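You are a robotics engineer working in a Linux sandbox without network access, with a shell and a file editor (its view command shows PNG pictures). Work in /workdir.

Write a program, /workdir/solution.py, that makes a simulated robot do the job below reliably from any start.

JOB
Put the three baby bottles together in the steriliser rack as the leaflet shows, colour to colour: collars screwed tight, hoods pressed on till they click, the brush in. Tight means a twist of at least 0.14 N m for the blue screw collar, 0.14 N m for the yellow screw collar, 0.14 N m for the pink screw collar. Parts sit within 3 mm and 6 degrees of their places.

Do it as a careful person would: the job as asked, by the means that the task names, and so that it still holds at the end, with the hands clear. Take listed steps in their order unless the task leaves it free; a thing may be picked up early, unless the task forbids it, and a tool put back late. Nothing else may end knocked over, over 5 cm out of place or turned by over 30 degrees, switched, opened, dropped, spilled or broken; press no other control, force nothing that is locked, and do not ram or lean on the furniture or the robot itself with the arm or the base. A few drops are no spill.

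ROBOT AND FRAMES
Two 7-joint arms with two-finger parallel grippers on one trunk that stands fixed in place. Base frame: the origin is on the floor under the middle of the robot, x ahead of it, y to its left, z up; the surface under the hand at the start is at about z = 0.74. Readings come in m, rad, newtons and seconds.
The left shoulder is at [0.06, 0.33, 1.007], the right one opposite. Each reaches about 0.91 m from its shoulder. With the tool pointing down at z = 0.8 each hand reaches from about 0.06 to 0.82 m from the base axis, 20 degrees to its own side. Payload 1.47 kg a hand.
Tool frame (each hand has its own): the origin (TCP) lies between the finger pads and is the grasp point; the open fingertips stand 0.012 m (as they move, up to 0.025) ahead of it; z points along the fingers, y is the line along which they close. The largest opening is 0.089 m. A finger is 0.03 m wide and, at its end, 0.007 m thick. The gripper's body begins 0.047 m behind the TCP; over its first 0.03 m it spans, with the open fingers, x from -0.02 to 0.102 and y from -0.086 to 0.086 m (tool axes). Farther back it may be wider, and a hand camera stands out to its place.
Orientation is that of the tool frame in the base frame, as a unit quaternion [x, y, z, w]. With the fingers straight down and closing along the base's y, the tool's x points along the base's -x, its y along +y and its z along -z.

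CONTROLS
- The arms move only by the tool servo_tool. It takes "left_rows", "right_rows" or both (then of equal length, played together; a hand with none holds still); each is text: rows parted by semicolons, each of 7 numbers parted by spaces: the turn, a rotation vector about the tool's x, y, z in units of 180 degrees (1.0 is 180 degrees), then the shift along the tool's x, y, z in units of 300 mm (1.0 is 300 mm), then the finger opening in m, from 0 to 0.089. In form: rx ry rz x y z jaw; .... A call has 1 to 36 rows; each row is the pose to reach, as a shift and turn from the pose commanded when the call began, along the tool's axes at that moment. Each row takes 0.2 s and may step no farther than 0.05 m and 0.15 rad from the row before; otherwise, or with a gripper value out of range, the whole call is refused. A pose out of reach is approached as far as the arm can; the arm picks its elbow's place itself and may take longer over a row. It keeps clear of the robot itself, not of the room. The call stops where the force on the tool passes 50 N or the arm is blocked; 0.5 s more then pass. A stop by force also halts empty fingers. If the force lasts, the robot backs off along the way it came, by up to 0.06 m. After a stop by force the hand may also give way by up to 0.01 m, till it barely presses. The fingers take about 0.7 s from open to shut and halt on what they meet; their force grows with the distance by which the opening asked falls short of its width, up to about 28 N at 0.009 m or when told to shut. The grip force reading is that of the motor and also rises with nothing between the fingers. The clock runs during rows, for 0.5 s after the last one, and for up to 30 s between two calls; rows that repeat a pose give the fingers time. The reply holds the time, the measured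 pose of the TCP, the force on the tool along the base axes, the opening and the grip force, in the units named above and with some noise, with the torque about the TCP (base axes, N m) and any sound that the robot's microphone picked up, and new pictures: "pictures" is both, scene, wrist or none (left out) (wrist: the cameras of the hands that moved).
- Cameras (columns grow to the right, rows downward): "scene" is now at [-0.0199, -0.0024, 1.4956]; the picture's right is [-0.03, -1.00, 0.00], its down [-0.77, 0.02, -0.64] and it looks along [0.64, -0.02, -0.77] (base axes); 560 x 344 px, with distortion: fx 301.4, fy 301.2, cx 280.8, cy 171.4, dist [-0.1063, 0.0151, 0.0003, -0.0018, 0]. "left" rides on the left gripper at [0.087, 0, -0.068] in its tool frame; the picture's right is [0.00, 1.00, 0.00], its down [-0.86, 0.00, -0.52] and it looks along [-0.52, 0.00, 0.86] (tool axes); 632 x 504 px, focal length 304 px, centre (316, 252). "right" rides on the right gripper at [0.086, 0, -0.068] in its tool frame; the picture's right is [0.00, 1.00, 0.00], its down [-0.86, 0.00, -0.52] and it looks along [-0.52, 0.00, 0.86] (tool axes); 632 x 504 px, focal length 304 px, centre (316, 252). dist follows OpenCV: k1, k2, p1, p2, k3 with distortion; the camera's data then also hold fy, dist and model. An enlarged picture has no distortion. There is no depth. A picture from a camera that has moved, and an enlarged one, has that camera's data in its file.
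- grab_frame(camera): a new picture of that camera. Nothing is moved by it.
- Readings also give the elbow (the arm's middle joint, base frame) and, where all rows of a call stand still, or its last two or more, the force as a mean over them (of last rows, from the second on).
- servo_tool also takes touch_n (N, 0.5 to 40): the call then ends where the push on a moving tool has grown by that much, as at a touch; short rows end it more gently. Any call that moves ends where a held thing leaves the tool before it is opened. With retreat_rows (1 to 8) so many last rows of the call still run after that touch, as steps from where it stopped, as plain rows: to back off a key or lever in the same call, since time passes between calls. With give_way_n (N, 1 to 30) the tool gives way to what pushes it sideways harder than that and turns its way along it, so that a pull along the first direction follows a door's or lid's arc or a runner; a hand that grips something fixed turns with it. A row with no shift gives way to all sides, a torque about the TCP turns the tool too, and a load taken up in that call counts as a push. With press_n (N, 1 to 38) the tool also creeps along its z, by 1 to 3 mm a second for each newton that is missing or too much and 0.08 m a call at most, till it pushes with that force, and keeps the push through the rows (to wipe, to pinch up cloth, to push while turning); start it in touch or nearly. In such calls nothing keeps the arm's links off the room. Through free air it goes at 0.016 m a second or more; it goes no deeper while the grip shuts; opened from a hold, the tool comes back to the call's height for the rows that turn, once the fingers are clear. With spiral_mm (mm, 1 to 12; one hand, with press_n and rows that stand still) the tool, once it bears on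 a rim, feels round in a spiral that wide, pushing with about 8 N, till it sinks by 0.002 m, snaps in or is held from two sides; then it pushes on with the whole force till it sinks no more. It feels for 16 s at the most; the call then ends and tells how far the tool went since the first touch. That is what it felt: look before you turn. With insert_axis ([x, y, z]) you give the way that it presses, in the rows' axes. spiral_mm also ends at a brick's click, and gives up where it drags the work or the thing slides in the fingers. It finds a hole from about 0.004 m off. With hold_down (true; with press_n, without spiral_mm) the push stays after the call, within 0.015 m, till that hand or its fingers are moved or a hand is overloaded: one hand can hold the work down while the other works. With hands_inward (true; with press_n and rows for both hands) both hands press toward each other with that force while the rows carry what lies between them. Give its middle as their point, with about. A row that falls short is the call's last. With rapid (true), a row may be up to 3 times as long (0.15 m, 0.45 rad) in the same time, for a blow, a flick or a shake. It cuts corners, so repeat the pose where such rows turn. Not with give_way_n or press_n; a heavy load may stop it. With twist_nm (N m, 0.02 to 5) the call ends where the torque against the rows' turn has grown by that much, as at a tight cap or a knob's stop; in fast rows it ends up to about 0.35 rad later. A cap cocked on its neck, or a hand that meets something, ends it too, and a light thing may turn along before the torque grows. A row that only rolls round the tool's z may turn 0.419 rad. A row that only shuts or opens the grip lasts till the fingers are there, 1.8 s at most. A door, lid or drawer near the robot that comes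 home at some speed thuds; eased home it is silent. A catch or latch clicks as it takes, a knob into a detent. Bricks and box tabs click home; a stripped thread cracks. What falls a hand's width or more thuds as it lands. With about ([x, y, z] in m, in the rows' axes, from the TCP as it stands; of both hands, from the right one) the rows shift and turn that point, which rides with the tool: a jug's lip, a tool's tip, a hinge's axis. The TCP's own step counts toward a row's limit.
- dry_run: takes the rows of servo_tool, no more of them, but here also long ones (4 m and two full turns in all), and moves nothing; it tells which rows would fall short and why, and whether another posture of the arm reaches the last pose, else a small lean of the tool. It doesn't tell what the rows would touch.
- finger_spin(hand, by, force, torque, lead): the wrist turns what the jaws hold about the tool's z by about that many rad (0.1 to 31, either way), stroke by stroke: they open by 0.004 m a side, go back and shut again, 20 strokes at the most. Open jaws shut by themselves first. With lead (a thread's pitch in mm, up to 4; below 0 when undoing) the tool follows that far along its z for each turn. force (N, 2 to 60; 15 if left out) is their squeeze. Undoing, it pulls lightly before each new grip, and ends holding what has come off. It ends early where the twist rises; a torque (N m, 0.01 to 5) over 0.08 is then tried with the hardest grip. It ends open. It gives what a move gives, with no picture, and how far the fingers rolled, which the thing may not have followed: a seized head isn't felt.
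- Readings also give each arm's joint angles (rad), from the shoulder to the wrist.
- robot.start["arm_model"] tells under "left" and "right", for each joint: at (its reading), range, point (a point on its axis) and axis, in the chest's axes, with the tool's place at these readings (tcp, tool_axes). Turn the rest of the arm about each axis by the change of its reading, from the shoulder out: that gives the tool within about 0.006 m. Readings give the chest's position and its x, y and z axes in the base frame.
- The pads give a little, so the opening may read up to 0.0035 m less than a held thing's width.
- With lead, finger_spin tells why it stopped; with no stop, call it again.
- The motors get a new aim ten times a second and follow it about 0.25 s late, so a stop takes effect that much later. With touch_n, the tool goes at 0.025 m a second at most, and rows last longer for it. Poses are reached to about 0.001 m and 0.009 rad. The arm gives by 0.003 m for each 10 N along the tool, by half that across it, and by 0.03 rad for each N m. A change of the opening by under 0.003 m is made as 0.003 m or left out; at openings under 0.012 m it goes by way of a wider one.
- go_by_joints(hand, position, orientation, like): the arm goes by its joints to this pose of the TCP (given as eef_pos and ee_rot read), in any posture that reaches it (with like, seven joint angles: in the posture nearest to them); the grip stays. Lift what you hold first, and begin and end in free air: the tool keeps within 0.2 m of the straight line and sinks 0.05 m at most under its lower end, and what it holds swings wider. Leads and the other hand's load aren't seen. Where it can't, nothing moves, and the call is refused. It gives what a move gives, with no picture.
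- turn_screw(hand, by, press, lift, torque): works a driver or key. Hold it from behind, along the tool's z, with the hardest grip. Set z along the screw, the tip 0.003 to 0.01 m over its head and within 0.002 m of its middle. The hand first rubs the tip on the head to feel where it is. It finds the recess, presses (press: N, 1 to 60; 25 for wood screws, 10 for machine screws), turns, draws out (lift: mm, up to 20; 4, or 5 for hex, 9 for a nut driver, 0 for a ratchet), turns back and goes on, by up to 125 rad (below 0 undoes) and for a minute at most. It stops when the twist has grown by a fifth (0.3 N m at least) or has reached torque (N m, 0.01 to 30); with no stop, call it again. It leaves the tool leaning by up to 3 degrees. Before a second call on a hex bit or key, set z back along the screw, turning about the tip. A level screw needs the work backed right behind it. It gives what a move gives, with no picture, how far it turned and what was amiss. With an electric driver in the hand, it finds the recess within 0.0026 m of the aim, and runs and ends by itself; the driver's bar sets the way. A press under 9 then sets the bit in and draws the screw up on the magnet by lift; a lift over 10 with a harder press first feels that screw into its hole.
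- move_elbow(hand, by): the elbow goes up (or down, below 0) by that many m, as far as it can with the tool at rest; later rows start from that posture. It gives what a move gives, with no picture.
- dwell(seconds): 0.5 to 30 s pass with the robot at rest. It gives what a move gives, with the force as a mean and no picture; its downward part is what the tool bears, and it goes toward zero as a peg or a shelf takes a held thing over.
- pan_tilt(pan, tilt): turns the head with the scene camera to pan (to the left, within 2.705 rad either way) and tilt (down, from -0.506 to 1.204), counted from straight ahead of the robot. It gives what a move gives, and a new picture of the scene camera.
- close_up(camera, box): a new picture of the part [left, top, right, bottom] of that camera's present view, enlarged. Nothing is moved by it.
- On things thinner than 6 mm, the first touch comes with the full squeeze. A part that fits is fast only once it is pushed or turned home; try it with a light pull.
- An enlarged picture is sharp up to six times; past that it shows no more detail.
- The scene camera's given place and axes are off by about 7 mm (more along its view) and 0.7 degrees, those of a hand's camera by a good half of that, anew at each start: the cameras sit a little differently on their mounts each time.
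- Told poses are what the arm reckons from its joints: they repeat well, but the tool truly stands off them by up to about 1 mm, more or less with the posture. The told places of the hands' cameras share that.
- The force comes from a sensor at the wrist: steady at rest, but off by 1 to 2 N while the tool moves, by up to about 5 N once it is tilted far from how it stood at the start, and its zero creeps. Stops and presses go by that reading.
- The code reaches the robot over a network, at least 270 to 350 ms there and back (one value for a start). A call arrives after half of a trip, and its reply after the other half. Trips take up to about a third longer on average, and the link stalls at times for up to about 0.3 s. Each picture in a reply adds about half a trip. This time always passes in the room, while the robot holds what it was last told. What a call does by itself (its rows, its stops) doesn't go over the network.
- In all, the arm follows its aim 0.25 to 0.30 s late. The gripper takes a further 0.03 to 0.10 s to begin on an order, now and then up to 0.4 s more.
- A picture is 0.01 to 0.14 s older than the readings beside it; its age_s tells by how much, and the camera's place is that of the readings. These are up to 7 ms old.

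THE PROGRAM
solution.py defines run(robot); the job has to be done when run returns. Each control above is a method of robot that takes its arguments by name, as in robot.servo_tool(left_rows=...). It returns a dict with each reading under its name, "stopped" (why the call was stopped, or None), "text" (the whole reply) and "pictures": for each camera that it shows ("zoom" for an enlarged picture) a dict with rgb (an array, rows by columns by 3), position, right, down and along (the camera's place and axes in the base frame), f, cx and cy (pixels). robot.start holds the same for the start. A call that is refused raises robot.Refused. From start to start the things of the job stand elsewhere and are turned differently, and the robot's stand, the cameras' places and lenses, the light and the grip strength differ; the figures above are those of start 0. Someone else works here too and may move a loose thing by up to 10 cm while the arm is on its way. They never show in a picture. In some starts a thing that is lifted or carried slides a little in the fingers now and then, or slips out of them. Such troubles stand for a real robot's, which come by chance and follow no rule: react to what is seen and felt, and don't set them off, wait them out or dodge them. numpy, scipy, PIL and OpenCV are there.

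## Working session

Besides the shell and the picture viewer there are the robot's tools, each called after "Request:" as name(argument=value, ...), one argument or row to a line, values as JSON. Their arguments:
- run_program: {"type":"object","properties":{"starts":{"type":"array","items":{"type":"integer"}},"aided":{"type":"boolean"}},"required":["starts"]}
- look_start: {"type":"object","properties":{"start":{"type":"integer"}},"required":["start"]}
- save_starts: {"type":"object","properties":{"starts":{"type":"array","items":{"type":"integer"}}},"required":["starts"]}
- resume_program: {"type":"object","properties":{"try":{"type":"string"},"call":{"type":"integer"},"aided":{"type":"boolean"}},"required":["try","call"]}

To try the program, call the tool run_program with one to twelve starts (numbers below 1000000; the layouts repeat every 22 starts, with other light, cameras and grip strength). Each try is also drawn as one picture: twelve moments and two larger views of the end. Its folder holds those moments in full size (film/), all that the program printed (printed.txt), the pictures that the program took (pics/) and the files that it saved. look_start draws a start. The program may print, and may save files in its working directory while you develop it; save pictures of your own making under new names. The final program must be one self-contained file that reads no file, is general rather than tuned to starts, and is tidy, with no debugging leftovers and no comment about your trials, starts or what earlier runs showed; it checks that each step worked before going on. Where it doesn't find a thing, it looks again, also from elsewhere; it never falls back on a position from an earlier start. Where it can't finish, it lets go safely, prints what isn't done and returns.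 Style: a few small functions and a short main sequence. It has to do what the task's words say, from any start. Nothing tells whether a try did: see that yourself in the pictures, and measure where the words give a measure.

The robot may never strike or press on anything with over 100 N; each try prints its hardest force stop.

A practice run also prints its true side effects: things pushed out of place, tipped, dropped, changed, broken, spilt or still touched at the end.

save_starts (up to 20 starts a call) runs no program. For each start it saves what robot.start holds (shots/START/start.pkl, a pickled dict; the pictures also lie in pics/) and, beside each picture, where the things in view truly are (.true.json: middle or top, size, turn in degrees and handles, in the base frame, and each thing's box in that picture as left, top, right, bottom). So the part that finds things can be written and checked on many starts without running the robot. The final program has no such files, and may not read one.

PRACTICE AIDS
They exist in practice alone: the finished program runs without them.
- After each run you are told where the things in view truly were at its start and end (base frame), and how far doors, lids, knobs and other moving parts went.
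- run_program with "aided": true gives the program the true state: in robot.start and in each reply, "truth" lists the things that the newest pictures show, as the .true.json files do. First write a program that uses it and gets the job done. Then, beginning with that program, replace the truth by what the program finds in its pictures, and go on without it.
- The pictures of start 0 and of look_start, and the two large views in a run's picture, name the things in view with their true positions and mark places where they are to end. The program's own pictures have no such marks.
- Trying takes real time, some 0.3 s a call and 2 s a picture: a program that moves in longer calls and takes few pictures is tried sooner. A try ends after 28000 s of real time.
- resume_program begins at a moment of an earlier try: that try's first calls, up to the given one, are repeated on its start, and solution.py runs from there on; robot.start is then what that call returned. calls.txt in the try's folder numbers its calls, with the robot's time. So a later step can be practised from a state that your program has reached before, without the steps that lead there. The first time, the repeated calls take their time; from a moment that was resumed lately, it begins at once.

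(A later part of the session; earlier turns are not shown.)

```bash
cd /workdir; cat src/d_arms* src/e_plan*
```

```text
# ---------------------------------------------------------------- the arms

class Trouble(Exception):
    """A step did not go as planned."""


class Arm:
    """The kinematics of one arm, for many postures at once."""

    def __init__(self, start, name):
        model, chest = start['arm_model'][name], frame(np.transpose(start['chest axes']), start['chest position'])
        self.zero, self.limits = np.array(model['at']), np.transpose(model['range'])
        self.pivots, axes = carry(chest, model['point']), model['axis'] @ chest[:3, :3].T
        self.axes = axes / norm(axes, axis=1, keepdims=True)
        self.tool = chest @ frame(Rotation.from_matrix(np.transpose(model['tool_axes'])).as_matrix(), model['tcp'])
        self.shoulder, self.side = self.pivots[0], np.sign(self.pivots[0, 1])

    def forward(self, joints):
        """The tool's poses, and a point on each joint's axis with its direction."""
        T, pivots, axes = np.tile(np.eye(4), (len(joints), 1, 1)), [], []
        for pivot, axis, angle in zip(self.pivots, self.axes, (joints - self.zero).T):
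            pivots.append(T[:, :3, :3] @ pivot + T[:, :3, 3])
            axes.append(T[:, :3, :3] @ axis)
            T[:, :3, :3] = T[:, :3, :3] @ turn(axis * angle[:, None])
            T[:, :3, 3] = pivots[-1] - T[:, :3, :3] @ pivot
        return T @ self.tool, np.stack(pivots, 1), np.stack(axes, 1)

    def approach(self, goals, wrist):
        """Postures with the elbow up, sought from this bend of the wrist, and whether each reaches its goal."""
        way = goals[:, :3, 3] - .25 * goals[:, :3, 2] - self.shoulder
        joints, free = np.tile([0, .3, 0, 2, 0, wrist, 0], (len(goals), 1)), np.ones((len(goals), 7), bool)
        joints[:, 0] = np.arctan2(way[:, 1], way[:, 0]) * self.axes[0, 2]
        for left in range(18, 0, -1):
            tools, pivots, axes = self.forward(joints)
            error = np.c_[4 * (goals - tools)[:, :3, 3], rotvec(goals[:, :3, :3] @ tools[:, :3, :3].transpose(0, 2, 1))]
            slopes = np.dstack([4 * np.cross(axes, tools[:, None, :3, 3] - pivots), axes]) * free[..., None]
            pull = -joints * np.eye(7)[2] * .3 * (left > 8)
            weights = np.linalg.solve(slopes.transpose(0, 2, 1) @ slopes + .003 * np.eye(6),
                                      (error - (slopes * pull[..., None]).sum(1))[..., None])
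            step = pull + (slopes @ weights)[..., 0]
            joints = joints + step / np.maximum(1, 2 * np.abs(step).max(1, keepdims=True))
            joints[:, 6] = (joints[:, 6] + np.pi) % (2 * np.pi) - np.pi
            within = np.clip(joints[:, :6], self.limits[0, :6] + .13, self.limits[1, :6] - .13)
            free[:, :6] &= (within == joints[:, :6]) | (left > 8)
            joints[:, :6] = within
        return joints, (norm(error, axis=1) < .008) & (np.abs(joints[:, 4::2]) < 2.4).all(1) & (joints[:, 3] > .62)

    def solve(self, goals):
        """The easiest posture for each goal and its strain, which is infinite where the goal is out of reach."""
        joints, reached = (np.stack(pair) for pair in zip(self.approach(goals, 1.2), self.approach(goals, -1.2)))
        strain = joints ** 2 @ [0, 0, .3, 0, .08, 0, .08] + 2 * np.maximum(1 - joints[..., 3], 0) + .2 * (joints[..., 5] < 0)
        strain[~reached] = np.inf
        return joints[strain.argmin(0), np.arange(len(goals))], strain.min(0)

    def links(self, joints):
        """Balls (x, y, z, radius) that cover the arm from the shoulder to the wrist."""
        tools, pivots, axes = self.forward(joints)
        shoulder, elbow, wrist, flange = (pivots[:, i, None] for i in (1, 3, 5, 6))
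        forearm = axes[:, 4, None] * (axes[:, 4, None] * (elbow - wrist)).sum(-1, keepdims=True)
        centres = np.hstack([shoulder + (elbow - shoulder) * [[.33], [.67], [1]], wrist + forearm * [[.8], [.6], [.4], [.2]],
                             wrist + axes[:, 5, None] * [[-.035], [.035]],
                             flange - tools[:, None, :3, 2] * [[.04], [.085]]])
        return np.dstack([centres, 0 * centres[..., 0] + [.08, .08, .11, .1, .08, .075, .06, .055, .055, .05, .055]])

    def body(self, tool, joints, width):
        """Balls that cover the arm and its gripper."""
        return np.vstack([self.links(joints[None])[0], balls(carry(tool, wireframe(gripper_boxes(width), .01)), .002)])


def steps(start, goals, stride, swing):
    """Poses from start through the goals, no farther apart than stride and swing."""
    path = []
    for a, b in zip([start, *goals], goals):
        spin, shift = rotvec(inv(a) @ b), (b - a)[:3, 3]
        count = int(max(norm(shift) / stride, norm(spin) / swing)) + 1
        path += [moved(a @ frame(turn(spin * share)), shift * share) for share in np.arange(1, count + 1) / count]
    return path


def close(a, b, distance, angle):
    return norm((a - b)[:3, 3]) < distance and norm(rotvec(inv(a) @ b)) < angle


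class Hand(Arm):
    """An arm with its gripper and camera.

    aim and jaw are the commanded pose and opening. held is the carried part in the tool frame, span its width where
    it is gripped, and origin the part as it lay before.
    """

    def __init__(self, rig, name):
        super().__init__(rig.state, name)
        self.rig, self.name, self.jaw, self.span, self.held, self.origin = rig, name, WIDE, 0, None, None
        self.aim, self.rest = self.pose, pointing([.3, .38 * self.side, 1.06])
        picture = rig.state['pictures'][name]
        self.mount, self.gains = find_mount(picture, self.width), white_balance(picture['rgb'])

    def read(self, key):
        return np.array(self.rig.state[f'{self.name}_{key}'])

    pose = property(lambda self: frame(Rotation.from_quat(self.read('ee_rot')).as_matrix(), self.read('eef_pos')))
    joints = property(lambda self: self.read('joint angles'))
    width = property(lambda self: float(self.read('grip_width')))
    other = property(lambda self: self.rig.hands[self is self.rig.hands[0]])

    def boxes(self):
        """The gripper and what it carries, as boxes in the tool frame."""
        load = [[self.held.points.min(0), self.held.points.max(0)]] if self.held else []
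        return np.array([*gripper_boxes(max(self.width, self.jaw)), *load])

    def posture(self, goal):
        return self.solve(goal[None])[0][0]

    def route(self, goal):
        """Poses on the straight line to the goal, turning the way that the joints allow."""
        ends = self.joints, self.posture(goal)
        path = self.forward(np.linspace(*ends, 21))[0]
        turned = 20 * norm(rotvec(inv(path[:-1]) @ path[1:]), axis=1).max()
        count = int(max(turned / .135, norm((goal - self.aim)[:3, 3]) / .042)) + 2
        path = self.forward(np.linspace(*ends, count))[0]
        path[:, :3, 3] = np.linspace(self.aim[:3, 3], goal[:3, 3], count)
        path[0], path[-1] = self.aim, goal
        return path

    def move(self, *goals, **options):
        return self.rig.play({self: goals}, **options)

    def grip(self, jaw):
        self.jaw = jaw
        self.move(self.aim)

    def swing(self, goal):
        """Goes to the goal by the joints, in the planned posture."""
        try:
            self.rig.call('go_by_joints', hand=self.name, position=goal[:3, 3].tolist(), like=self.posture(goal).tolist(),
                          orientation=Rotation.from_matrix(goal[:3, :3]).as_quat().tolist())
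        except self.rig.robot.Refused:
            raise Trouble(f'the {self.name} arm finds no way') from None
        self.aim = self.pose

    def view(self):
        """The picture that came with the last move."""
        return View(self.rig.state['pictures'][self.name], self.read('eef_pos'), self.width, self.mount, self.gains)


class Rig:
    """The robot with its two hands, its latest readings and the number of snaps that it has heard."""

    def __init__(self, robot):
        self.robot, self.state, self.snaps = robot, robot.start, 0
        self.hands = Hand(self, 'left'), Hand(self, 'right')

    def call(self, control, **arguments):
        self.state = getattr(self.robot, control)(**arguments)
        self.snaps += 'snap' in self.state['text'].partition('heard')[2]

    def play(self, goals, look=False, wait=0, stride=.048, swing=.148, **limits):
        """Takes each hand through its goals. Tells whether one of the limits stopped it; any other stop is a trouble."""
        paths = {hand: steps(hand.aim, poses, stride, swing) for hand, poses in goals.items()}
        count = max(map(len, paths.values())) + wait + look
        paths = {hand: np.array(path + path[-1:] * (count - len(path))) for hand, path in paths.items()}
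        while count:
            turned = np.max([norm(rotvec(inv(hand.aim) @ path), axis=1) for hand, path in paths.items()], 0)
            n = min(36, count, *np.flatnonzero(turned > 3))
            rows = {f'{hand.name}_rows': ';'.join(' '.join(f'{v:.6f}' for v in [*rotvec(T) / np.pi, *T[:3, 3] / .3, hand.jaw])
                                                  for T in inv(hand.aim) @ path[:n]) for hand, path in paths.items()}
            self.call('servo_tool', pictures='wrist' if look and n == count else 'none', **rows, **limits)
            stopped = self.state['stopped']
            for hand, path in paths.items():
                hand.aim = path[n - 1] if not stopped and close(hand.pose, path[n - 1], .0012, .015) else hand.pose
                if stopped and 'left the tool' in stopped:
                    hand.held = None
            if stopped and (not limits or 'left the tool' in stopped):
                raise Trouble(stopped)
            if stopped or any(not close(hand.aim, path[n - 1], .03, .3) for hand, path in paths.items()):
                return bool(stopped)
            paths, count = {hand: path[n:] for hand, path in paths.items()}, count - n
        return False
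# ---------------------------------------------------------------- planning

# Where each kind can be gripped, in mm: the width there, the height on its axis, how far the fingertips pass that
# point and how far a slanted finger keeps toward the top; then a cost for the less secure places.
HOLDS = {'brush': [(22, 92, 14, 0, 0), (16, 55, 10, 0, .3)],
         'bottle': [(55, 72, 15, 0, 0), (40, 105, 7, 0, .8), (55, 25, 12, 0, .3)],
         'vent': [(40, 60.5, 8, 0, 0), (40, 60.5, 8, 10, .1), (40, 60.5, 5.5, 0, .3), (40, 60.5, 5.5, 10, .5),
                  (40, 60.5, 5.5, -10, .5), (17, 72.5, 6, 11, .8)],
         'teat': [(30, 14, 5, 11, 0), (11, 37, 5, 0, 1)],
         'collar': [(52, 13, 9, 0, 0), (52, 16, 6, 0, .3)],
         'hood': [(49, 15, 10, 0, 0), (49, 19, 6, 0, .3)]}
STEADYING, TURNING, PRESSING = [(55, height, 12, 0, 0) for height in (58, 68)], [(52, 13, 9, 0, 0)], [(0, 43, 0, 0, 0)]
# The last stretch over which a part is twisted as it goes into its seat.
TWISTS = {'brush': .022, 'bottle': .033, 'collar': .018, 'hood': .013}
GAP, TILT, SPINS, SLANTS = .005, 1.85, np.arange(24) * np.pi / 12, np.r_[0:181:15, 97]
Grasp = namedtuple('Grasp', 'pose width cost')
Way = namedtuple('Way', 'cost hand grasp tool joints')


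def clearance(tools, boxes, obstacles):
    """For each tool pose, the distance from the boxes to the nearest of the balls, up to 3 cm."""
    least = np.full(len(tools), .03)
    obstacles = obstacles[norm(obstacles[:, :3] - tools[:, :3, 3].mean(0), axis=1) < .45 + np.ptp(tools[:, :3, 3], axis=0).sum() / 2]
    local, reach = (obstacles[:, :3] - tools[:, None, :3, 3]) @ tools[:, :3, :3], obstacles[:, 3:] + .03
    i, j = np.nonzero(((local > boxes[:, 0].min(0) - reach) & (local < boxes[:, 1].max(0) + reach)).all(2))
    out = np.maximum(boxes[:, 0] - local[i, j, None], local[i, j, None] - boxes[:, 1])
    np.minimum.at(least, i, (norm(np.maximum(out, 0), axis=2) + np.minimum(out.max(2), 0)).min(1) - obstacles[j, 3])
    return least


def sweep(width, gap):
    """The space that the gripper needs to come up to a part and close on it."""
    return gripper_boxes(width, gap) - [[0, 0, .08], [0, 0, 0]]


def hover(tool):
    return moved(backed(tool, .08), UP * .04)


def cloud(parts):
    return balls(np.vstack([np.zeros((0, 3))] + [part.points for part in parts]), 0)


def grasps(part, holds=None, slants=SLANTS):
    """The tool poses in the part's frame that close on it at the holds, slanted from its axis by so many degrees."""
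    found, own = [], cloud([part.at(np.eye(4))])
    for (*lengths, cost), slant, flip in itertools.product(holds or HOLDS[part.kind], slants, (0, np.pi)):
        width, height, depth, aside = np.divide(lengths, 1000)
        pose = pointing(UP * height, 0, slant) @ frame(p=[aside * np.sin(np.radians(slant)), 0, depth - fingertip(width)])
        if (slant % 180 or not flip) and clearance(spun(pose, flip)[None], sweep(width, 0), own)[0] > -.0015:
            blind = norm((spun(pose, flip) @ CAMERA)[:2, 3]) < .06
            found.append(Grasp(spun(pose, flip), width, cost + .4 * blind))
    return found


def surroundings(scene, things):
    """Balls that stand for the things, the leaflet, the edges of the board and the rack, and the robot's trunk."""
    rims = [carry(pose, wireframe([np.array([[*-half, -.001], [*half, 0]])], .012))
            for pose, half in ((scene.board, BOARD), (scene.rack @ frame(p=X * .022), PLATE))]
    return np.vstack([cloud(things), balls(np.vstack(rims), 0), balls(scene.leaflet, .008),
                      balls(np.linspace(UP * .7, UP * 1.6, 15), .06)])


def room(scene, tools, boxes, obstacles):
    """The clearance of the boxes at each tool pose from the obstacles, the ground and the wall."""
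    points = corners(boxes) @ tools[:, :3, :3].transpose(0, 2, 1) + tools[:, None, :3, 3]
    least = np.minimum(points[..., 2] - scene.ground(points), WALL - carry(inv(scene.board), points)[..., 1]).min(1)
    if (least > 0).any():
        least[least > 0] = np.minimum(least[least > 0], clearance(tools[least > 0], boxes, obstacles))
    return least


def arm_is_clear(scene, hand, joints, obstacles):
    links = hand.links(joints)
    gaps = np.minimum(links[..., 2] - scene.ground(links[..., :3], .04), WALL - carry(inv(scene.board), links[..., :3])[..., 1])
    for radius in np.unique(obstacles[:, 3]):
        gaps = np.minimum(gaps, KDTree(obstacles[obstacles[:, 3] == radius, :3]).query(links[..., :3], distance_upper_bound=.3)[0] - radius)
    return (gaps > links[..., 3]).all(1)


def ways(scene, hand, part, options, beside=None, twisting=False):
    """For each grasp and each spin about the part's axis, the way for the hand to hold the part where it is.

    Ways that are blocked or out of reach cost infinity. beside is the other arm's body, if that isn't at rest.
    """
    own, rest = scene.things(part)
    if beside is None:
        beside = hand.other.body(hand.other.rest, hand.other.posture(hand.other.rest), WIDE)
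    obstacles, own = np.vstack([surroundings(scene, rest), beside]), cloud(own)
    pose = part.pose if np.sin(lean(part.pose)) < .1 else stance(part.pose[:3, 3], lean(part.pose), np.arctan2(*part.pose[1::-1, 2]))
    tools = np.array([spun(pose, spin) for spin in SPINS]) @ np.array([grasp.pose for grasp in options])[:, None]
    rooms = np.array([room(scene, row, sweep(grasp.width, GAP), obstacles)
                      - (clearance(row, sweep(grasp.width, GAP), own) < -.001) for grasp, row in zip(options, tools)])
    if twisting:
        rooms = np.min([np.roll(rooms, shift, 1) for shift in (-1, 0, 1)], 0)
    tilts = np.pi - lean(tools)
    costs, joints, free = np.full(rooms.shape, np.inf), np.zeros((*rooms.shape, 7)), (rooms > .001) & (tilts < TILT)
    if free.any():
        joints[free], strain = hand.solve(tools[free])
        strain = np.maximum(strain, hand.solve(np.array([hover(tool) for tool in tools[free]]))[1])
        costs[free] = np.where(arm_is_clear(scene, hand, joints[free], obstacles), strain, np.inf)
    costs += tilts ** 2 + 2 * np.clip(1 - rooms / .012, 0, 1) ** 2 + [[grasp.cost] for grasp in options]
    costs += .08 * np.abs(joints - hand.joints).max(-1)
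    return [[Way(cost, hand, grasp, *way) for cost, *way in zip(*row)] for grasp, *row in zip(options, costs, tools, joints)]


def cheapest(options):
    return min(options, key=lambda way: way.cost)


def plan_move(scene, hand, part, goal, options, beside=None):
    """The cheapest ways for the hand to take the part and to hold it at the goal with one and the same grasp."""
    takes = [cheapest(row) for row in ways(scene, hand, part, options, beside)]
    takes = [take for take in takes if take.cost < np.inf]
    if not takes:
        return np.inf, None, None
    puts = map(cheapest, ways(scene, hand, goal, [take.grasp for take in takes], twisting=goal.kind in TWISTS))
    return min(((take.cost + put.cost, take, put) for take, put in zip(takes, puts)), key=lambda plan: plan[0])


def plan_handover(scene, rig, part, seat):
    """The way to take a part by its lower end, and the pose in the air where the other hand can take it over."""
    plans = []
    for giver, tilt, heading in itertools.product(rig.hands, (90, 60), (90, 120)):
        meeting = part.at(stance([.48, .06 * giver.side, 1.], np.radians(tilt), np.radians(-heading * giver.side)))
        cost, take, give = plan_move(scene, giver, part, meeting, grasps(part, slants=SLANTS[SLANTS >= 90]))
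        if cost < np.inf:
            beside = giver.body(give.tool, give.joints, take.grasp.width)
            cost += plan_move(scene, giver.other, meeting, seat, grasps(part, slants=SLANTS[:5]), beside)[0]
        plans.append((cost, take, meeting))
    return min(plans, key=lambda plan: plan[0])


def plan_screwing(scene, rig, slot):
    """The way to steady the bottle, the way to grip its collar with the other hand, and the angle of a stroke."""
    bottle, collar, plans = scene.seat('bottle', slot), scene.seat('collar', slot), []
    for holder in rig.hands:
        rows = ways(scene, holder, bottle, grasps(bottle, STEADYING, (56, 64, 72, 80)))
        for hold in (way for row in rows for way in sorted(row, key=lambda way: way.cost)[:2] if way.cost < np.inf):
            beside = holder.body(hold.tool, hold.joints, hold.grasp.width)
            turns = ways(scene, holder.other, collar, grasps(collar, TURNING, [0]), beside)[0]
            for start, count in itertools.product(range(len(SPINS)), (3, 4, 5, 6, 7)):
                cost = hold.cost + max(turns[start - i].cost for i in range(count + 1)) + 16 / count
                plans.append((cost, hold, turns[start], SPINS[count]))
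    return min(plans, key=lambda plan: plan[0], default=(np.inf, None, None, 0))
```

```bash
cd /workdir; cat src/f_steps*
```

```text
# ---------------------------------------------------------------- moving and looking

TOUCH, ALOFT = 6, 1.12  # the force that ends a guarded move, and the height at which an arm may swing freely
# Where the left and the right hand look from in a survey: x, y, z, yaw and pitch.
STATIONS = [((.55, .24, 1.03, -90, 0), (.55, -.14, 1.03, 90, 0)), ((.62, .45, 1., 0, 30), (.58, -.06, 1., 0, 30)),
            ((.6, .18, 1., 0, 30), (.63, -.34, 1., 0, 30)), ((.46, .36, 1., 0, 10), (.46, -.24, 1., 0, 10))]
SHIFTS = np.array([[0, 0, 0], [-.04, .04, .03], [.02, -.05, .05], [-.08, 0, .08]])


def survey(scene, rig, attempt, views=()):
    """Looks the table over with both hands, from other places at each attempt."""
    views, shift = list(views), SHIFTS[attempt % len(SHIFTS)]
    for hand in rig.hands:
        hand.jaw = WIDE
    for station in STATIONS:
        rig.play({hand: hand.route(pointing(place[:3] + shift, *place[3:])) for hand, place in zip(rig.hands, station)}, look=True)
        views += [hand.view() for hand in rig.hands]
    if not scene.update(views):
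        raise Trouble('the rack is not to be seen')
    for hand in rig.hands:
        hand.rest[1, 3] = np.clip(scene.board[1, 3] + .41 * hand.side, -.52, .52)


def raised(poses, level):
    poses = np.array(poses)
    poses[..., 2, 3] = np.maximum(poses[..., 2, 3], level)
    return poses


def travel(scene, hand, goal, look=False):
    """Takes the hand to the goal over all that stands between, high enough for any loose part wherever it may be."""
    if close(hand.aim, goal, .02, .2):
        return hand.move(goal, look=look)
    path, boxes, other = hand.route(goal), hand.boxes(), hand.other
    obstacles = np.vstack([surroundings(scene, scene.things()[1]), other.body(other.pose, other.joints, other.width)])
    level = max([RACK_TOP] + [part.top for part in scene.loose]) + .02 - (path[:, 2, :3] @ corners(boxes).T).min()
    levels = np.arange(level, max(level, ALOFT) + .001, .015)
    rooms = np.minimum([room(scene, raised(path, level), boxes, obstacles).min() for level in levels], .025)
    level = levels[np.argmax(rooms > rooms.max() - .002)]
    path = raised(path, level)
    hand.move(path[0], *path, path[-1], goal, look=look)
    if not close(hand.pose, goal, .01, .08) or np.abs(hand.joints - hand.posture(goal)).max() > 1.5:
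        start, end = (frame(pose[:3, :3], [np.clip(pose[0, 3], .42, .56), pose[1, 3], ALOFT]) for pose in (hand.aim, goal))
        hand.move(raised(hand.aim, level), start)
        hand.swing(end)
        hand.move(path[-1], path[-1], goal, look=look)
        if not close(hand.pose, goal, .01, .08):
            raise Trouble(f'the {hand.name} hand falls short')


def park(scene, hand):
    if not close(hand.aim, hand.rest, .02, .2):
        travel(scene, hand, hand.rest)


def creep(hand, *goals, look=False):
    """Moves slowly where nothing should be touched."""
    if hand.move(*goals, look=look, touch_n=TOUCH):
        raise Trouble(f'something is in the way of the {hand.name} hand')


def view_of(scene, hand):
    """The hand's newest picture, with all that may hide something in it."""
    view = hand.view().among(scene.things()[1], hand.pose[:3, 3])
    view.screens.append((hand.other.pose, gripper_boxes(hand.other.width)))
    if hand.held:
        view.things.append(hand.held.at(view.tool @ hand.held.pose))
    return view


def sight(parts, views, doubt):
    """The motion that takes the parts to where the views show them; the last view must not speak against it."""
    score, motion = track(parts, views, doubt)
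    if min(score, agreement([part.at(motion @ part.pose) for part in parts], views[-1:], 1)) < LIKELY:
        raise Trouble(f'the {parts[0].name} is not where it was')
    return motion


def measure(hand, doubt=HELD):
    """Finds how the carried part sits in the fingers, which squash it if it is soft, and whether it has slipped."""
    view, squash = hand.view(), hand.width / hand.span
    if squash < .5:
        hand.held = None
        raise Trouble(f'the {hand.origin.name} has slipped out')
    shaped = view.tool @ np.diag([1, squash if hand.held.kind in SOFT else 1, 1, 1])
    guesses = [(LIKELY, hand.held.pose), (agreement([hand.held.at(shaped @ hand.held.pose)], [view]), hand.held.pose)]
    for each, tilt, penalty in (doubt, 0, 0), (SLIPPED, 0, .05), (SLIPPED, -.2, .06), (SLIPPED, .2, .06):
        pose = frame(turn(Y * tilt)) @ hand.held.pose
        score, motion = track([hand.held.at(shaped @ pose)], [view], each, view.tool)
        guesses.append((score - penalty, inv(view.tool) @ motion @ view.tool @ pose))
    hand.held = hand.held.at(best(guesses)[0][1])


# ---------------------------------------------------------------- taking and putting

SHORT = {'vent': .02, 'teat': .017}  # how far over their seats these parts may stop; they drop in when let go
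NUDGES = .0015 * np.array([0 * X, X, -X, Y, -Y])


def reach(scene, way, part, doubt):
    """Brings the fingers to the part, steering by two looks at it, and returns the part as it was seen."""
    hand, grasp, views = way.hand, inv(part.pose) @ way.tool, []
    hand.span, hand.jaw = way.grasp.width, way.grasp.width and way.grasp.width + 2 * GAP
    above, aside = hover(way.tool), way.tool[:3, 1] * .085
    aside *= np.sign(aside @ (hand.shoulder - above[:3, 3])) * part.end_on((above @ CAMERA)[:3, 3])
    travel(scene, hand, moved(above, aside), look=True)
    views.append(view_of(scene, hand))
    part = part.at(sight([part], views, doubt) @ part.pose)
    if aside.any():
        hand.move(hover(part.pose @ grasp))
    creep(hand, backed(part.pose @ grasp, .045), look=True)
    views.append(view_of(scene, hand))
    part = scene.settled(part.at(sight([part], views, doubt) @ part.pose), views[-1].eye)
    if hand.move(backed(part.pose @ grasp, .04), part.pose @ grasp, touch_n=TOUCH):
        if not close(hand.pose, part.pose @ grasp, .005, .1):
            raise Trouble(f'the fingers cannot get at the {part.name}')
        hand.move(backed(hand.aim, .002))
    return part


def grab(scene, way, part, doubt):
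    """Closes the fingers on the part and returns it in the tool frame."""
    hand, part = way.hand, reach(scene, way, part, doubt)
    hand.grip(0)
    if not .6 * hand.span < hand.width < hand.span + .004:
        raise Trouble(f'the fingers missed the {part.name}')
    return part.at(inv(hand.pose) @ part.pose)


def let_go(hand):
    """Opens the fingers and draws back, ending with a picture."""
    hand.grip(min(max(hand.span, hand.width) + 2 * GAP, WIDE))
    hand.held = None
    hand.move(backed(hand.aim, .02), backed(hand.aim, .05), hover(hand.aim), stride=.025, look=True)


def take(scene, way, part):
    hand = way.hand
    park(scene, hand.other)
    hand.held, hand.origin = grab(scene, way, part, STANDING if part.flat else RESTING), part
    scene.loose = [other for other in scene.loose if other is not part]
    hand.move(moved(hand.aim, UP * .05), stride=.02, look=True)
    measure(hand, HELD if part.flat else SLIPPED)


def holding(scene, hand, goal):
    """The best way to hold the carried part at the goal."""
    grasp = Grasp(inv(hand.held.pose), hand.span, 0)
    return cheapest(ways(scene, hand, goal, [grasp], twisting=goal.kind in TWISTS)[0])


def hand_over(scene, giver, meeting, seat):
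    """Passes the carried part to the other hand, which takes it by its upper end."""
    taker = giver.other
    travel(scene, giver, feasible(holding(scene, giver, meeting), meeting).tool, look=True)
    measure(giver)
    part, beside = giver.held.at(giver.pose @ giver.held.pose), giver.body(giver.pose, giver.joints, giver.span)
    way = feasible(plan_move(scene, taker, part, seat, grasps(part, slants=SLANTS[:5]), beside)[1], part)
    taker.held, taker.origin, giver.held = grab(scene, way, part, SEATED), giver.origin, None
    let_go(giver)
    park(scene, giver)
    taker.move(taker.aim, look=True)
    measure(taker, SLIPPED)


def aligned(tool, held, goal):
    """The tool pose nearest to this one that brings the carried part onto the goal's axis and foot."""
    axes = (tool @ held.pose)[:3, :3]
    return frame(turn(np.cross(axes[:, 2], goal[:3, 2])) @ axes, goal[:3, 3]) @ inv(held.pose)


def line_up(scene, hand, tool, seat, slot, rise):
    """Steers the carried part to just over the stack by two looks, and returns the tool pose for the seat."""
    travel(scene, hand, moved(backed(tool, .045), UP * (rise + .03)), look=True)
    views = []
    for last in (False, True):
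        measure(hand)
        views.append(view_of(scene, hand))
        scene.move_rack(sight(scene.landmarks(), views, STACKED))
        tool = aligned(tool, hand.held, scene.seat(seat.kind, slot).pose)
        creep(hand, moved(tool, UP * rise), look=not last)
    return tool


def sink(hand, tool, twist):
    """Lowers the carried part till it bears, twisting to and fro over the last stretch; tells how far short it stops."""
    goal, heights = tool @ hand.held.pose, np.arange(twist, -.0041, -.0015) if twist else [-.004]
    swings = itertools.cycle(np.array([0, 1, 2, 1, 0, -1, -2, -1]) * (.135 if twist else 0))
    hand.move(*[moved(spun(goal, swing), UP * height) @ inv(hand.held.pose) for height, swing in zip(heights, swings)], touch_n=TOUCH)
    return (hand.pose - tool)[2, 3]


def put(scene, hand, kind, slot):
    """Sets the carried part into its seat and lets go."""
    seat = scene.seat(kind, slot)
    tool = feasible(holding(scene, hand, seat), seat).tool
    rise = max(part.top for part in scene.stack(slot)) - seat.pose[2, 3] + .01
    for nudge in NUDGES:
        tool = line_up(scene, hand, tool, seat, slot, rise)
        if sink(hand, moved(tool, nudge), TWISTS.get(kind, 0)) < SHORT.get(kind, .004):
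            scene.done.add((kind, slot))
            return let_go(hand)
        hand.move(moved(hand.aim, UP * (rise - (hand.aim - tool)[2, 3])), stride=.01)
    raise Trouble(f'the {seat.name} does not go in')


def inspect(scene, hand, kind, slot):
    """Checks in the hand's newest picture that the job just done has left its part in place."""
    scene.check_stack(slot, [view_of(scene, hand)])
    if (kind, slot) not in scene.done:
        raise Trouble('the part does not sit in its place')


def feasible(way, part):
    if way is None or way.cost == np.inf:
        raise Trouble(f'there is no way to handle the {part.name}')
    return way


# ---------------------------------------------------------------- the steps of the leaflet

TIGHT, MOST_TURNS = .22, 3.5  # the twist aimed at in N m, and more turns than a collar ever needs


def assemble(scene, rig, kind, slot):
    """Brings a loose part to its seat, from hand to hand if no one grasp will do."""
    seat, snaps = scene.seat(kind, slot), rig.snaps
    parts = [part for part in scene.loose if part.name == seat.name]
    parts = [part for part in parts if scene.slot_under(part.middle) == slot] or parts
    if not parts:
        raise Trouble(f'no {seat.name} is to be seen')
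    plans = [(*plan_move(scene, hand, part, seat, grasps(part))[:2], None, part) for part in parts for hand in rig.hands]
    if min(plan[0] for plan in plans) == np.inf:
        plans = [(*plan_handover(scene, rig, part, seat), part) for part in parts]
    cost, way, meeting, part = min(plans, key=lambda plan: plan[0])
    hand = feasible(way if cost < np.inf else None, part).hand
    take(scene, way, part)
    if meeting:
        hand_over(scene, hand, meeting, seat)
        hand = hand.other
    put(scene, hand, kind, slot)
    if kind == 'hood' and rig.snaps > snaps:
        scene.done.add(('pressing', slot))
    inspect(scene, hand, kind, slot)


def threaded(tool, angle):
    """The pose of a tool that points down, once it has turned with a collar by the angle."""
    return moved(spun(tool, angle), -UP * PITCH * angle / (2 * np.pi))


def stroke(hand, angle):
    """Grips the collar and turns it by the angle at most; tells whether it got tight.

    A stop by twist turns the tool back a little, so the turn goes on in short plain steps once the collar resists.
    """
    start, zero, twist, careful = hand.aim, hand.read('moment')[2], 0, 0
    hand.grip(0)
    if abs(hand.width - hand.span) > .004:
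        raise Trouble('the fingers missed the collar')
    while twist < TIGHT and (left := angle - rotvec(inv(start) @ hand.aim)[2]) > .03:
        if careful or twist > .06:
            hand.move(threaded(hand.aim, .07))
            twist, careful = hand.read('moment')[2] - zero, max(careful - 1, 0)
        else:
            careful = 2 * hand.move(threaded(hand.aim, left), swing=.13, twist_nm=.08)
    return twist >= TIGHT


def screw(scene, rig, slot):
    """Tightens a collar stroke by stroke while the other hand steadies the bottle."""
    bottle, collar = scene.seat('bottle', slot), scene.seat('collar', slot)
    cost, hold, way, angle = plan_screwing(scene, rig, slot)
    hand = feasible(way if cost < np.inf else None, collar).hand
    park(scene, hand)
    grab(scene, hold, bottle, STACKED)
    reach(scene, way, collar, STACKED)
    start = hand.aim
    for turned in np.arange(angle, MOST_TURNS * 2 * np.pi, angle):
        if stroke(hand, angle):
            break
        hand.grip(hand.span + 2 * GAP)
        hand.move(moved(start, -UP * min(THREAD, PITCH * turned / (2 * np.pi))))
    else:
        raise Trouble(f'the {collar.name} does not get tight')
    scene.done.add(('screwing', slot))
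    let_go(hand)
    inspect(scene, hand, 'screwing', slot)
    park(scene, hand)
    let_go(hold.hand)


def press(scene, rig, slot):
    """Pushes a hood down with the shut fingers till it is heard to snap on."""
    hood, snaps = scene.seat('hood', slot), rig.snaps
    way = feasible(cheapest(way for hand in rig.hands for way in ways(scene, hand, hood, grasps(hood, PRESSING, [0]))[0]), hood)
    park(scene, way.hand.other)
    reach(scene, way, hood, STACKED)
    for force in (24, 32):
        if rig.snaps == snaps:
            way.hand.move(way.hand.aim, wait=14, press_n=force)
    way.hand.move(moved(way.hand.aim, UP * .05), stride=.02)
    if rig.snaps == snaps:
        raise Trouble(f'the {hood.name} does not click')
    scene.done.add(('pressing', slot))


def set_down(scene, hand):
    """Puts the carried part back where it lay, or else on a free place before the board."""
    places = [carry(scene.board, [-.25, y * hand.side, 0]) for y in (.1, .2, .3, 0)]
    free = [hand.held.at(frame(axes[:3, :3], place)) for axes in (np.eye(4), hand.origin.pose, hand.pose @ hand.held.pose)
            for place in places if all(norm(place - part.middle) > .1 for part in scene.loose)]
    back = [] if scene.slot_under(hand.origin.middle) else [hand.origin]
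    for goal in back + [part.at(moved(part.pose, -UP * scene.gap(part))) for part in free]:
        way = holding(scene, hand, goal)
        if way.cost < np.inf:
            travel(scene, hand, moved(way.tool, UP * .05))
            hand.move(moved(way.tool, -UP * .004), touch_n=TOUCH)
            scene.loose.append(goal)
            break
    let_go(hand)


def withdraw(scene, rig):
    """Frees both hands, the empty and the upper one first, and parks them."""
    for hand in sorted(rig.hands, key=lambda hand: (bool(hand.held), -hand.aim[2, 3])):
        if hand.held:
            set_down(scene, hand)
        elif not close(hand.aim, hand.rest, .02, .2) and (hand.jaw == 0 or hand.aim[2, 3] < .98):
            let_go(hand)
        park(scene, hand)


def next_job(scene, failures):
    """The job to do now: of the leaflet's first unfinished step, the one that has failed least."""
    left = [job for job in JOBS if job not in scene.done]
    return min((job for job in left if job[0] == left[0][0]), key=failures.count, default=None)


def perform(scene, rig, kind, slot):
    if kind == 'screwing':
        screw(scene, rig, slot)
    elif kind == 'pressing':
        press(scene, rig, slot)
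    else:
        assemble(scene, rig, kind, slot)


def run(robot):
    """Does the jobs in turn. The table is surveyed at first, after each trouble, and at last to check the work."""
    rig, scene, failures = Rig(robot), Scene(), []
    views = [hand.view() for hand in rig.hands]
    for attempt in range(20):
        job = next_job(scene, failures)
        if failures.count(job) == 5:
            break
        try:
            if scene.rack is not None:
                withdraw(scene, rig)
            survey(scene, rig, attempt, [] if attempt else views)
            if not next_job(scene, failures):
                break
            while job := next_job(scene, failures):
                perform(scene, rig, *job)
        except Trouble as trouble:
            print(f'{job}: {trouble}')
            failures.append(job)
    if scene.rack is not None:
        with contextlib.suppress(Trouble):
            withdraw(scene, rig)
    print('Not done:', ', '.join(f'{kind} ({slot})' for kind, slot in JOBS if (kind, slot) not in scene.done) or 'nothing')
```

```bash
cd /workdir; cat src/spy.py; cat src/dbg.py; cat t2; ls runs | tail
```

```text
# ================= development only
import glob, os, pickle, time, traceback
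np.set_printoptions(precision=4, suppress=True, linewidth=200)
class Spy:
    def __init__(s, robot):
        s.r, s.n, s.start, s.Refused, s.last, s.truth = robot, 0, robot.start, robot.Refused, robot.start, {}
        s.log = open('trace.txt', 'w'); s.t0 = time.time()
    def __getattr__(s, name):
        def f(**k):
            r = getattr(s.r, name)(**k); s.n += 1; s.last = r
            extra = ' | '.join(l for l in r['text'].split('\n') if 'joints allow' not in l and not l.startswith(('left_', 'right_', 'clock', 'chest', 'head', 'truth')))
            hs = [h for h in ('left', 'right') if h + '_rows' in k or k.get('hand') == h]
            a = {x: (v.count(';') + 1 if x.endswith('rows') else v) for x, v in k.items() if x not in ('position', 'orientation', 'like') and v != 'none'}
            s.log.write(f"#{s.n} t={r['clock']} real={time.time()-s.t0:.0f} {name[:5]} {a} " + ' '.join(f"p={r[h+'_eef_pos']} F={r[h+'_ft_force']} M={r[h+'_moment']} w={r[h+'_grip_width']} g={r[h+'_finger_force']} q={np.round(r[h+'_joint angles'],2).tolist()}" for h in hs) + f" {extra[:260]}\n"); s.log.flush()
            return r
        return f
SPY = None; RESUME = None; FITS = 0; STOP = globals().get('STOP')
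def say(*a):
    print(*a, flush=True); SPY.log.write('    ' + ' '.join(map(str, a)) + '\n'); SPY.log.flush()
_View = View.__init__
def _view(self, picture, tcp, width, mount, gains):
    _View(self, picture, tcp, width, mount, gains)
    os.makedirs('v', exist_ok=True); self.file = os.path.abspath(f"v/{SPY.n:04d}_{int(abs(tcp[1])*1e4)}.pkl")
    self.truth = SPY.last.get('truth')
    pickle.dump(({**picture, 'rgb': cv2.imencode('.png', picture['rgb'])[1]}, tcp, width, mount, gains, self.truth), open(self.file, 'wb'))
View.__init__ = _view
KINDS = {'bottle': 'bottle', 'collar': 'collar', 'hood': 'hood', 'tube': 'vent', 'teat': 'teat', 'brush': 'brush'}
def versus(part, truth):
    T = [t for t in truth or [] if KINDS.get(t['name'].split()[-1]) == part.kind]
    if not T: return ''
    t = min(T, key=lambda t: norm(part.middle - t['centre']))
    return f"err={np.round((part.middle - t['centre'])*1000,1)} tilt {np.degrees(lean(part.pose)):.1f}/{t.get('tilt')}"
_track = track
def track(parts, views, doubt, about=None):
    global FITS
    score, motion = _track(parts, views, doubt, about); FITS += 1; p = parts[len(parts) // 2]; q = p.at(motion @ p.pose)
    pickle.dump(([tuple(x) for x in parts], [(v.file, v.screens, [tuple(t) for t in v.things]) for v in views], doubt, about, motion, score), open(f'v/fit{FITS:03d}.pkl', 'wb'))
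    SPY.log.write(f"      fit{FITS} {'held ' if about is not None else ''}{p.name} n={len(views)} was={agreement(parts, views):.2f} score={score:.2f} d={np.round((q.middle-p.middle)*1000,1)} rot={np.degrees(norm(np.cross(p.pose[:3,2],q.pose[:3,2]))):.1f} {versus(q, views[-1].truth)}\n")
    return score, motion
_Rig = Rig.__init__
def _rig(self, robot):
    if RESUME is None: return _Rig(self, robot)
    class R: start = RESUME['start']
    _Rig(self, R); self.robot, self.state = robot, robot.start
    for h, d in zip(self.hands, RESUME['hands']): h.__dict__.update(d)
Rig.__init__ = _rig
_survey = survey; _perform = perform; _run = run; _withdraw = withdraw
def survey(scene, rig, attempt, *a):
    global RESUME
    if attempt > globals().get('MOST', 99) and len(scene.done) < len(JOBS): raise SystemExit
    if RESUME is not None and not RESUME.get('used'):
        RESUME['used'] = True; scene.board, scene.rack, scene.leaflet, scene.done, L = RESUME['scene']; scene.loose = [Part(*p) for p in L]
        for hand in rig.hands: hand.rest[1, 3] = np.clip(scene.board[1, 3] + .41 * hand.side, -.52, .52)
        return
    _survey(scene, rig, attempt, *a)
    say(f'survey #{SPY.n} rack', scene.rack[:3, 3], len(scene.loose), 'loose;', len(scene.done), 'done')
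    for p in scene.loose: SPY.log.write(f'      {p.name} {p.middle} tilt {np.degrees(lean(p.pose)):.0f}\n')
def perform(scene, rig, kind, slot):
    pickle.dump(dict(start=RESUME['start'] if RESUME else SPY.start, n=SPY.n, clock=rig.state['clock'], pos=rig.state['left_eef_pos'] + rig.state['right_eef_pos'],
                     scene=(scene.board, scene.rack, scene.leaflet, set(scene.done), [tuple(p) for p in scene.loose]),
                     hands=[dict(aim=h.aim, jaw=h.jaw, span=h.span) for h in rig.hands]), open(f'ck_{SPY.n:04d}.pkl', 'wb'))
    if STOP and kind == STOP: raise SystemExit
    say(f"== {kind} {slot} #{SPY.n} t={rig.state['clock']} real={time.time()-SPY.t0:.0f}")
    try: _perform(scene, rig, kind, slot)
    except Trouble as t:
        SPY.log.write(f'    TROUBLE {t}\n' + ''.join(traceback.format_tb(t.__traceback__)[-3:])); raise
_feasible = feasible
def feasible(way, part):
    w = _feasible(way, part)
    SPY.log.write(f'      way {w.hand.name} cost={w.cost:.1f} w={w.grasp.width:.3f} slant={180-np.degrees(lean(w.grasp.pose)):.0f} tilt={180-np.degrees(lean(w.tool)):.0f} p={w.tool[:3,3]} q={np.round(w.joints,2)}\n')
    return w
def run(robot):
    global SPY, RESUME
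    SPY = Spy(robot)
    if robot.start['clock'] > 1:
        s = robot.start
        for f in sorted(glob.glob('/workdir/runs/*/ck_*.pkl'), key=os.path.getmtime)[::-1]:
            c = pickle.load(open(f, 'rb'))
            if abs(c['clock'] - s['clock']) < .5 and np.abs(np.subtract(c['pos'], s['left_eef_pos'] + s['right_eef_pos'])).max() < .002: RESUME = c; break
        SPY.n = RESUME['n']; print('resumed', f)
        s['pictures'] = {**RESUME['start']['pictures'], **(s.get('pictures') or {})}
    try: _run(SPY)
    except SystemExit: pass
    print(f'real {time.time()-SPY.t0:.0f} s, sim {SPY.last["clock"]} s')
import json,pickle,time
from PIL import Image
np.set_printoptions(precision=4, suppress=True, linewidth=200)
def start(s): return pickle.load(open(f'/workdir/shots/{s}/start.pkl','rb'))
def calib(st): return {h:(find_mount(st['pictures'][h],st[h+'_grip_width']),white_balance(st['pictures'][h]['rgb'])) for h in('left','right')}
def load_log(run):
    st=start(run.split('start')[1]); C=calib(st); V={}
    for p in pickle.load(open(f'/workdir/runs/{run}/log.pkl','rb')):
        h=p['hand']; s=p['state']
        if h!='scene': V[p['name']]=View(p,s[h+'_eef_pos'],s[h+'_grip_width'],*C[h]); V[p['name']].state=s
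    for h in C: V['s'+h[0]]=View(st['pictures'][h],st[h+'_eef_pos'],st[h+'_grip_width'],*C[h])
    return V
def truth(s):
    th={}
    for c in ('scene','left','right'):
        for t in json.load(open(f'/workdir/shots/{s%22}/pics/000_{c}.true.json'))['things']: th[(t['name'],tuple(t['centre']))]=t
    return list(th.values())
KIND={'bottle':'bottle','collar':'collar','hood':'hood','tube':'vent','teat':'teat','brush':'brush','rack':'rack'}
def kc(t):
    w=t['name'].split(); k=KIND.get(w[-1],'other')
    return k,(w[0] if k in('bottle','collar','hood') else 'orange' if k=='teat' else 'teal')
def draw(view,items,k=1,gamma=0.8,crop=None):
    im=(255*np.clip(view.rgb,0,1)**gamma).astype(np.uint8); im=cv2.resize(im,None,fx=k,fy=k,interpolation=cv2.INTER_CUBIC)
    for e in edges(items,[view],.002):
        for u,f,m in zip(view.pixel(e.points),e.found,e.miss): cv2.circle(im,tuple(((u*k-.5)*16).astype(int)),16,(255,255,255) if f and abs(m)<max(1/e.scale,.0007) else (255,0,0),-1,cv2.LINE_AA,4)
    if crop:
        c=(view.pixel(items[0].middle)*k).astype(int); im=np.pad(im,((crop,crop),(crop,crop),(0,0))); c=np.clip(c,0,view.size*k); im=im[c[1]:c[1]+2*crop,c[0]:c[0]+2*crop]
    return im
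def sheet(ims,cols,name='/workdir/v.png',scale=1):
    h=max(i.shape[0] for i in ims); w=max(i.shape[1] for i in ims); M=np.zeros((h*((len(ims)+cols-1)//cols),w*cols,3),np.uint8)
    for k,i in enumerate(ims): M[h*(k//cols):h*(k//cols)+i.shape[0],w*(k%cols):w*(k%cols)+i.shape[1]]=i
    if scale!=1: M=cv2.resize(M,None,fx=scale,fy=scale,interpolation=cv2.INTER_AREA)
    Image.fromarray(M).save(name)
SURVEYS=[0,1,2,3,5,10,12,13,15,18,19,21]
class FakeRobot:
    def __init__(s,n): s.start=start(n)
def load_scene(s):
    sc=Scene(); sc.board,sc.rack,sc.leaflet,L=pickle.load(open(f'/workdir/dev/scene{s}.pkl','rb')); sc.loose=[Part(*p) for p in L]; return sc
def wtxt(sc,w,part):
    r=room(sc,w.tool[None],sweep(w.grasp.width,GAP),surroundings(sc,sc.things(part)[1]))[0]
    return f"{np.degrees(np.pi-lean(w.tool)):.0f}/{r*1000:.0f}"
def upto(s,job):
    sc=load_scene(s); rig=Rig(FakeRobot(s))
    for h in rig.hands: rig.state[h.name+'_joint angles']=h.posture(h.rest)
    for j in JOBS[:JOBS.index(job)]: sc.done.add(j)
    gone={k for k,_ in JOBS if all(j in sc.done for j in JOBS if j[0]==k)}
    sc.loose=[p for p in sc.loose if p.kind not in gone]; return sc,rig
def why(sc,hand,part,G,beside=None):
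    own,rest=sc.things(part)
    if beside is None: beside=hand.other.body(hand.other.rest,hand.other.posture(hand.other.rest),WIDE)
    obs=np.vstack([surroundings(sc,rest),beside])
    for g in G:
        tools=np.array([spun(part.pose,a)@g.pose for a in SPINS]); B=sweep(g.width,GAP)
        r=room(sc,tools,B,obs); gr=room(sc,tools,B,obs[:0]); o=clearance(tools,B,cloud(own)); q,ok=hand.solve(tools); ok=ok<np.inf; ok2=hand.solve(np.array([hover(t) for t in tools]))[1]<np.inf; ac=arm_is_clear(sc,hand,q,obs)
        txt=''.join('_' if gr[i]<.001 else 'x' if r[i]<.001 else 'o' if o[i]<-.001 else 't' if np.pi-lean(tools[i])>TILT else 'r' if not ok[i] else 'h' if not ok2[i] else 'a' if not ac[i] else str(min(9,int(r[i]*1000))) for i in range(24))
        if set(txt)!={'_'}: print(hand.name[0],f'{g.width*1000:.0f} h{g.pose[2,3]*1000:.0f} {180-np.degrees(lean(g.pose)):4.0f} {"top" if g.pose[2,0]>=0 else "bot"}',txt)
def load_view(f,screens=None,things=()):
    p,tcp,w,m,g,tr=pickle.load(open(f,'rb')); v=View({**p,'rgb':cv2.imdecode(p['rgb'],1)},tcp,w,m,g); v.truth=tr
    if screens: v.screens=screens
    v.things=[Part(*t) for t in things]
    return v
def load_fit(run,n):
    P,V,doubt,about,motion,score=pickle.load(open(f'/workdir/runs/{run}/v/fit{n:03d}.pkl','rb'))
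    return [Part(*p) for p in P],[load_view(*v) for v in V],doubt,about,motion,score
def show_fits(run,ns,cols=4,scale=.6):
    ims=[]
    for n in ns:
        P,V,doubt,about,motion,score=load_fit(run,n); im=draw(V[-1],[p.at(motion@p.pose) for p in P])
        cv2.putText(im,f'{n} {P[0].name} {score:.2f}',(5,28),0,1,(0,0,0),4); cv2.putText(im,f'{n} {P[0].name} {score:.2f}',(5,28),0,1,(255,255,0),2); ims.append(im)
    sheet(ims,cols,scale=scale)
#!/bin/bash
# t2 run from to [width]: trace without forces/moments, with fits
./tr $1 $2 $3 400 | sed -E 's/ M=\[[^]]*\]//g; s/ g=[0-9.]+//g; s/ t=[0-9.]+//; s/ +/ /g; s/out of reach,approached as far as the arm can/OOR/; s/the force on the tool changed by as much as was asked.*/TOUCH/' | cut -c1-${4:-210}
029_start2
029_start7
030_start7
031_start7
032_start7
033_start7
034_start0
034_start1
034_start10
034_start19
```

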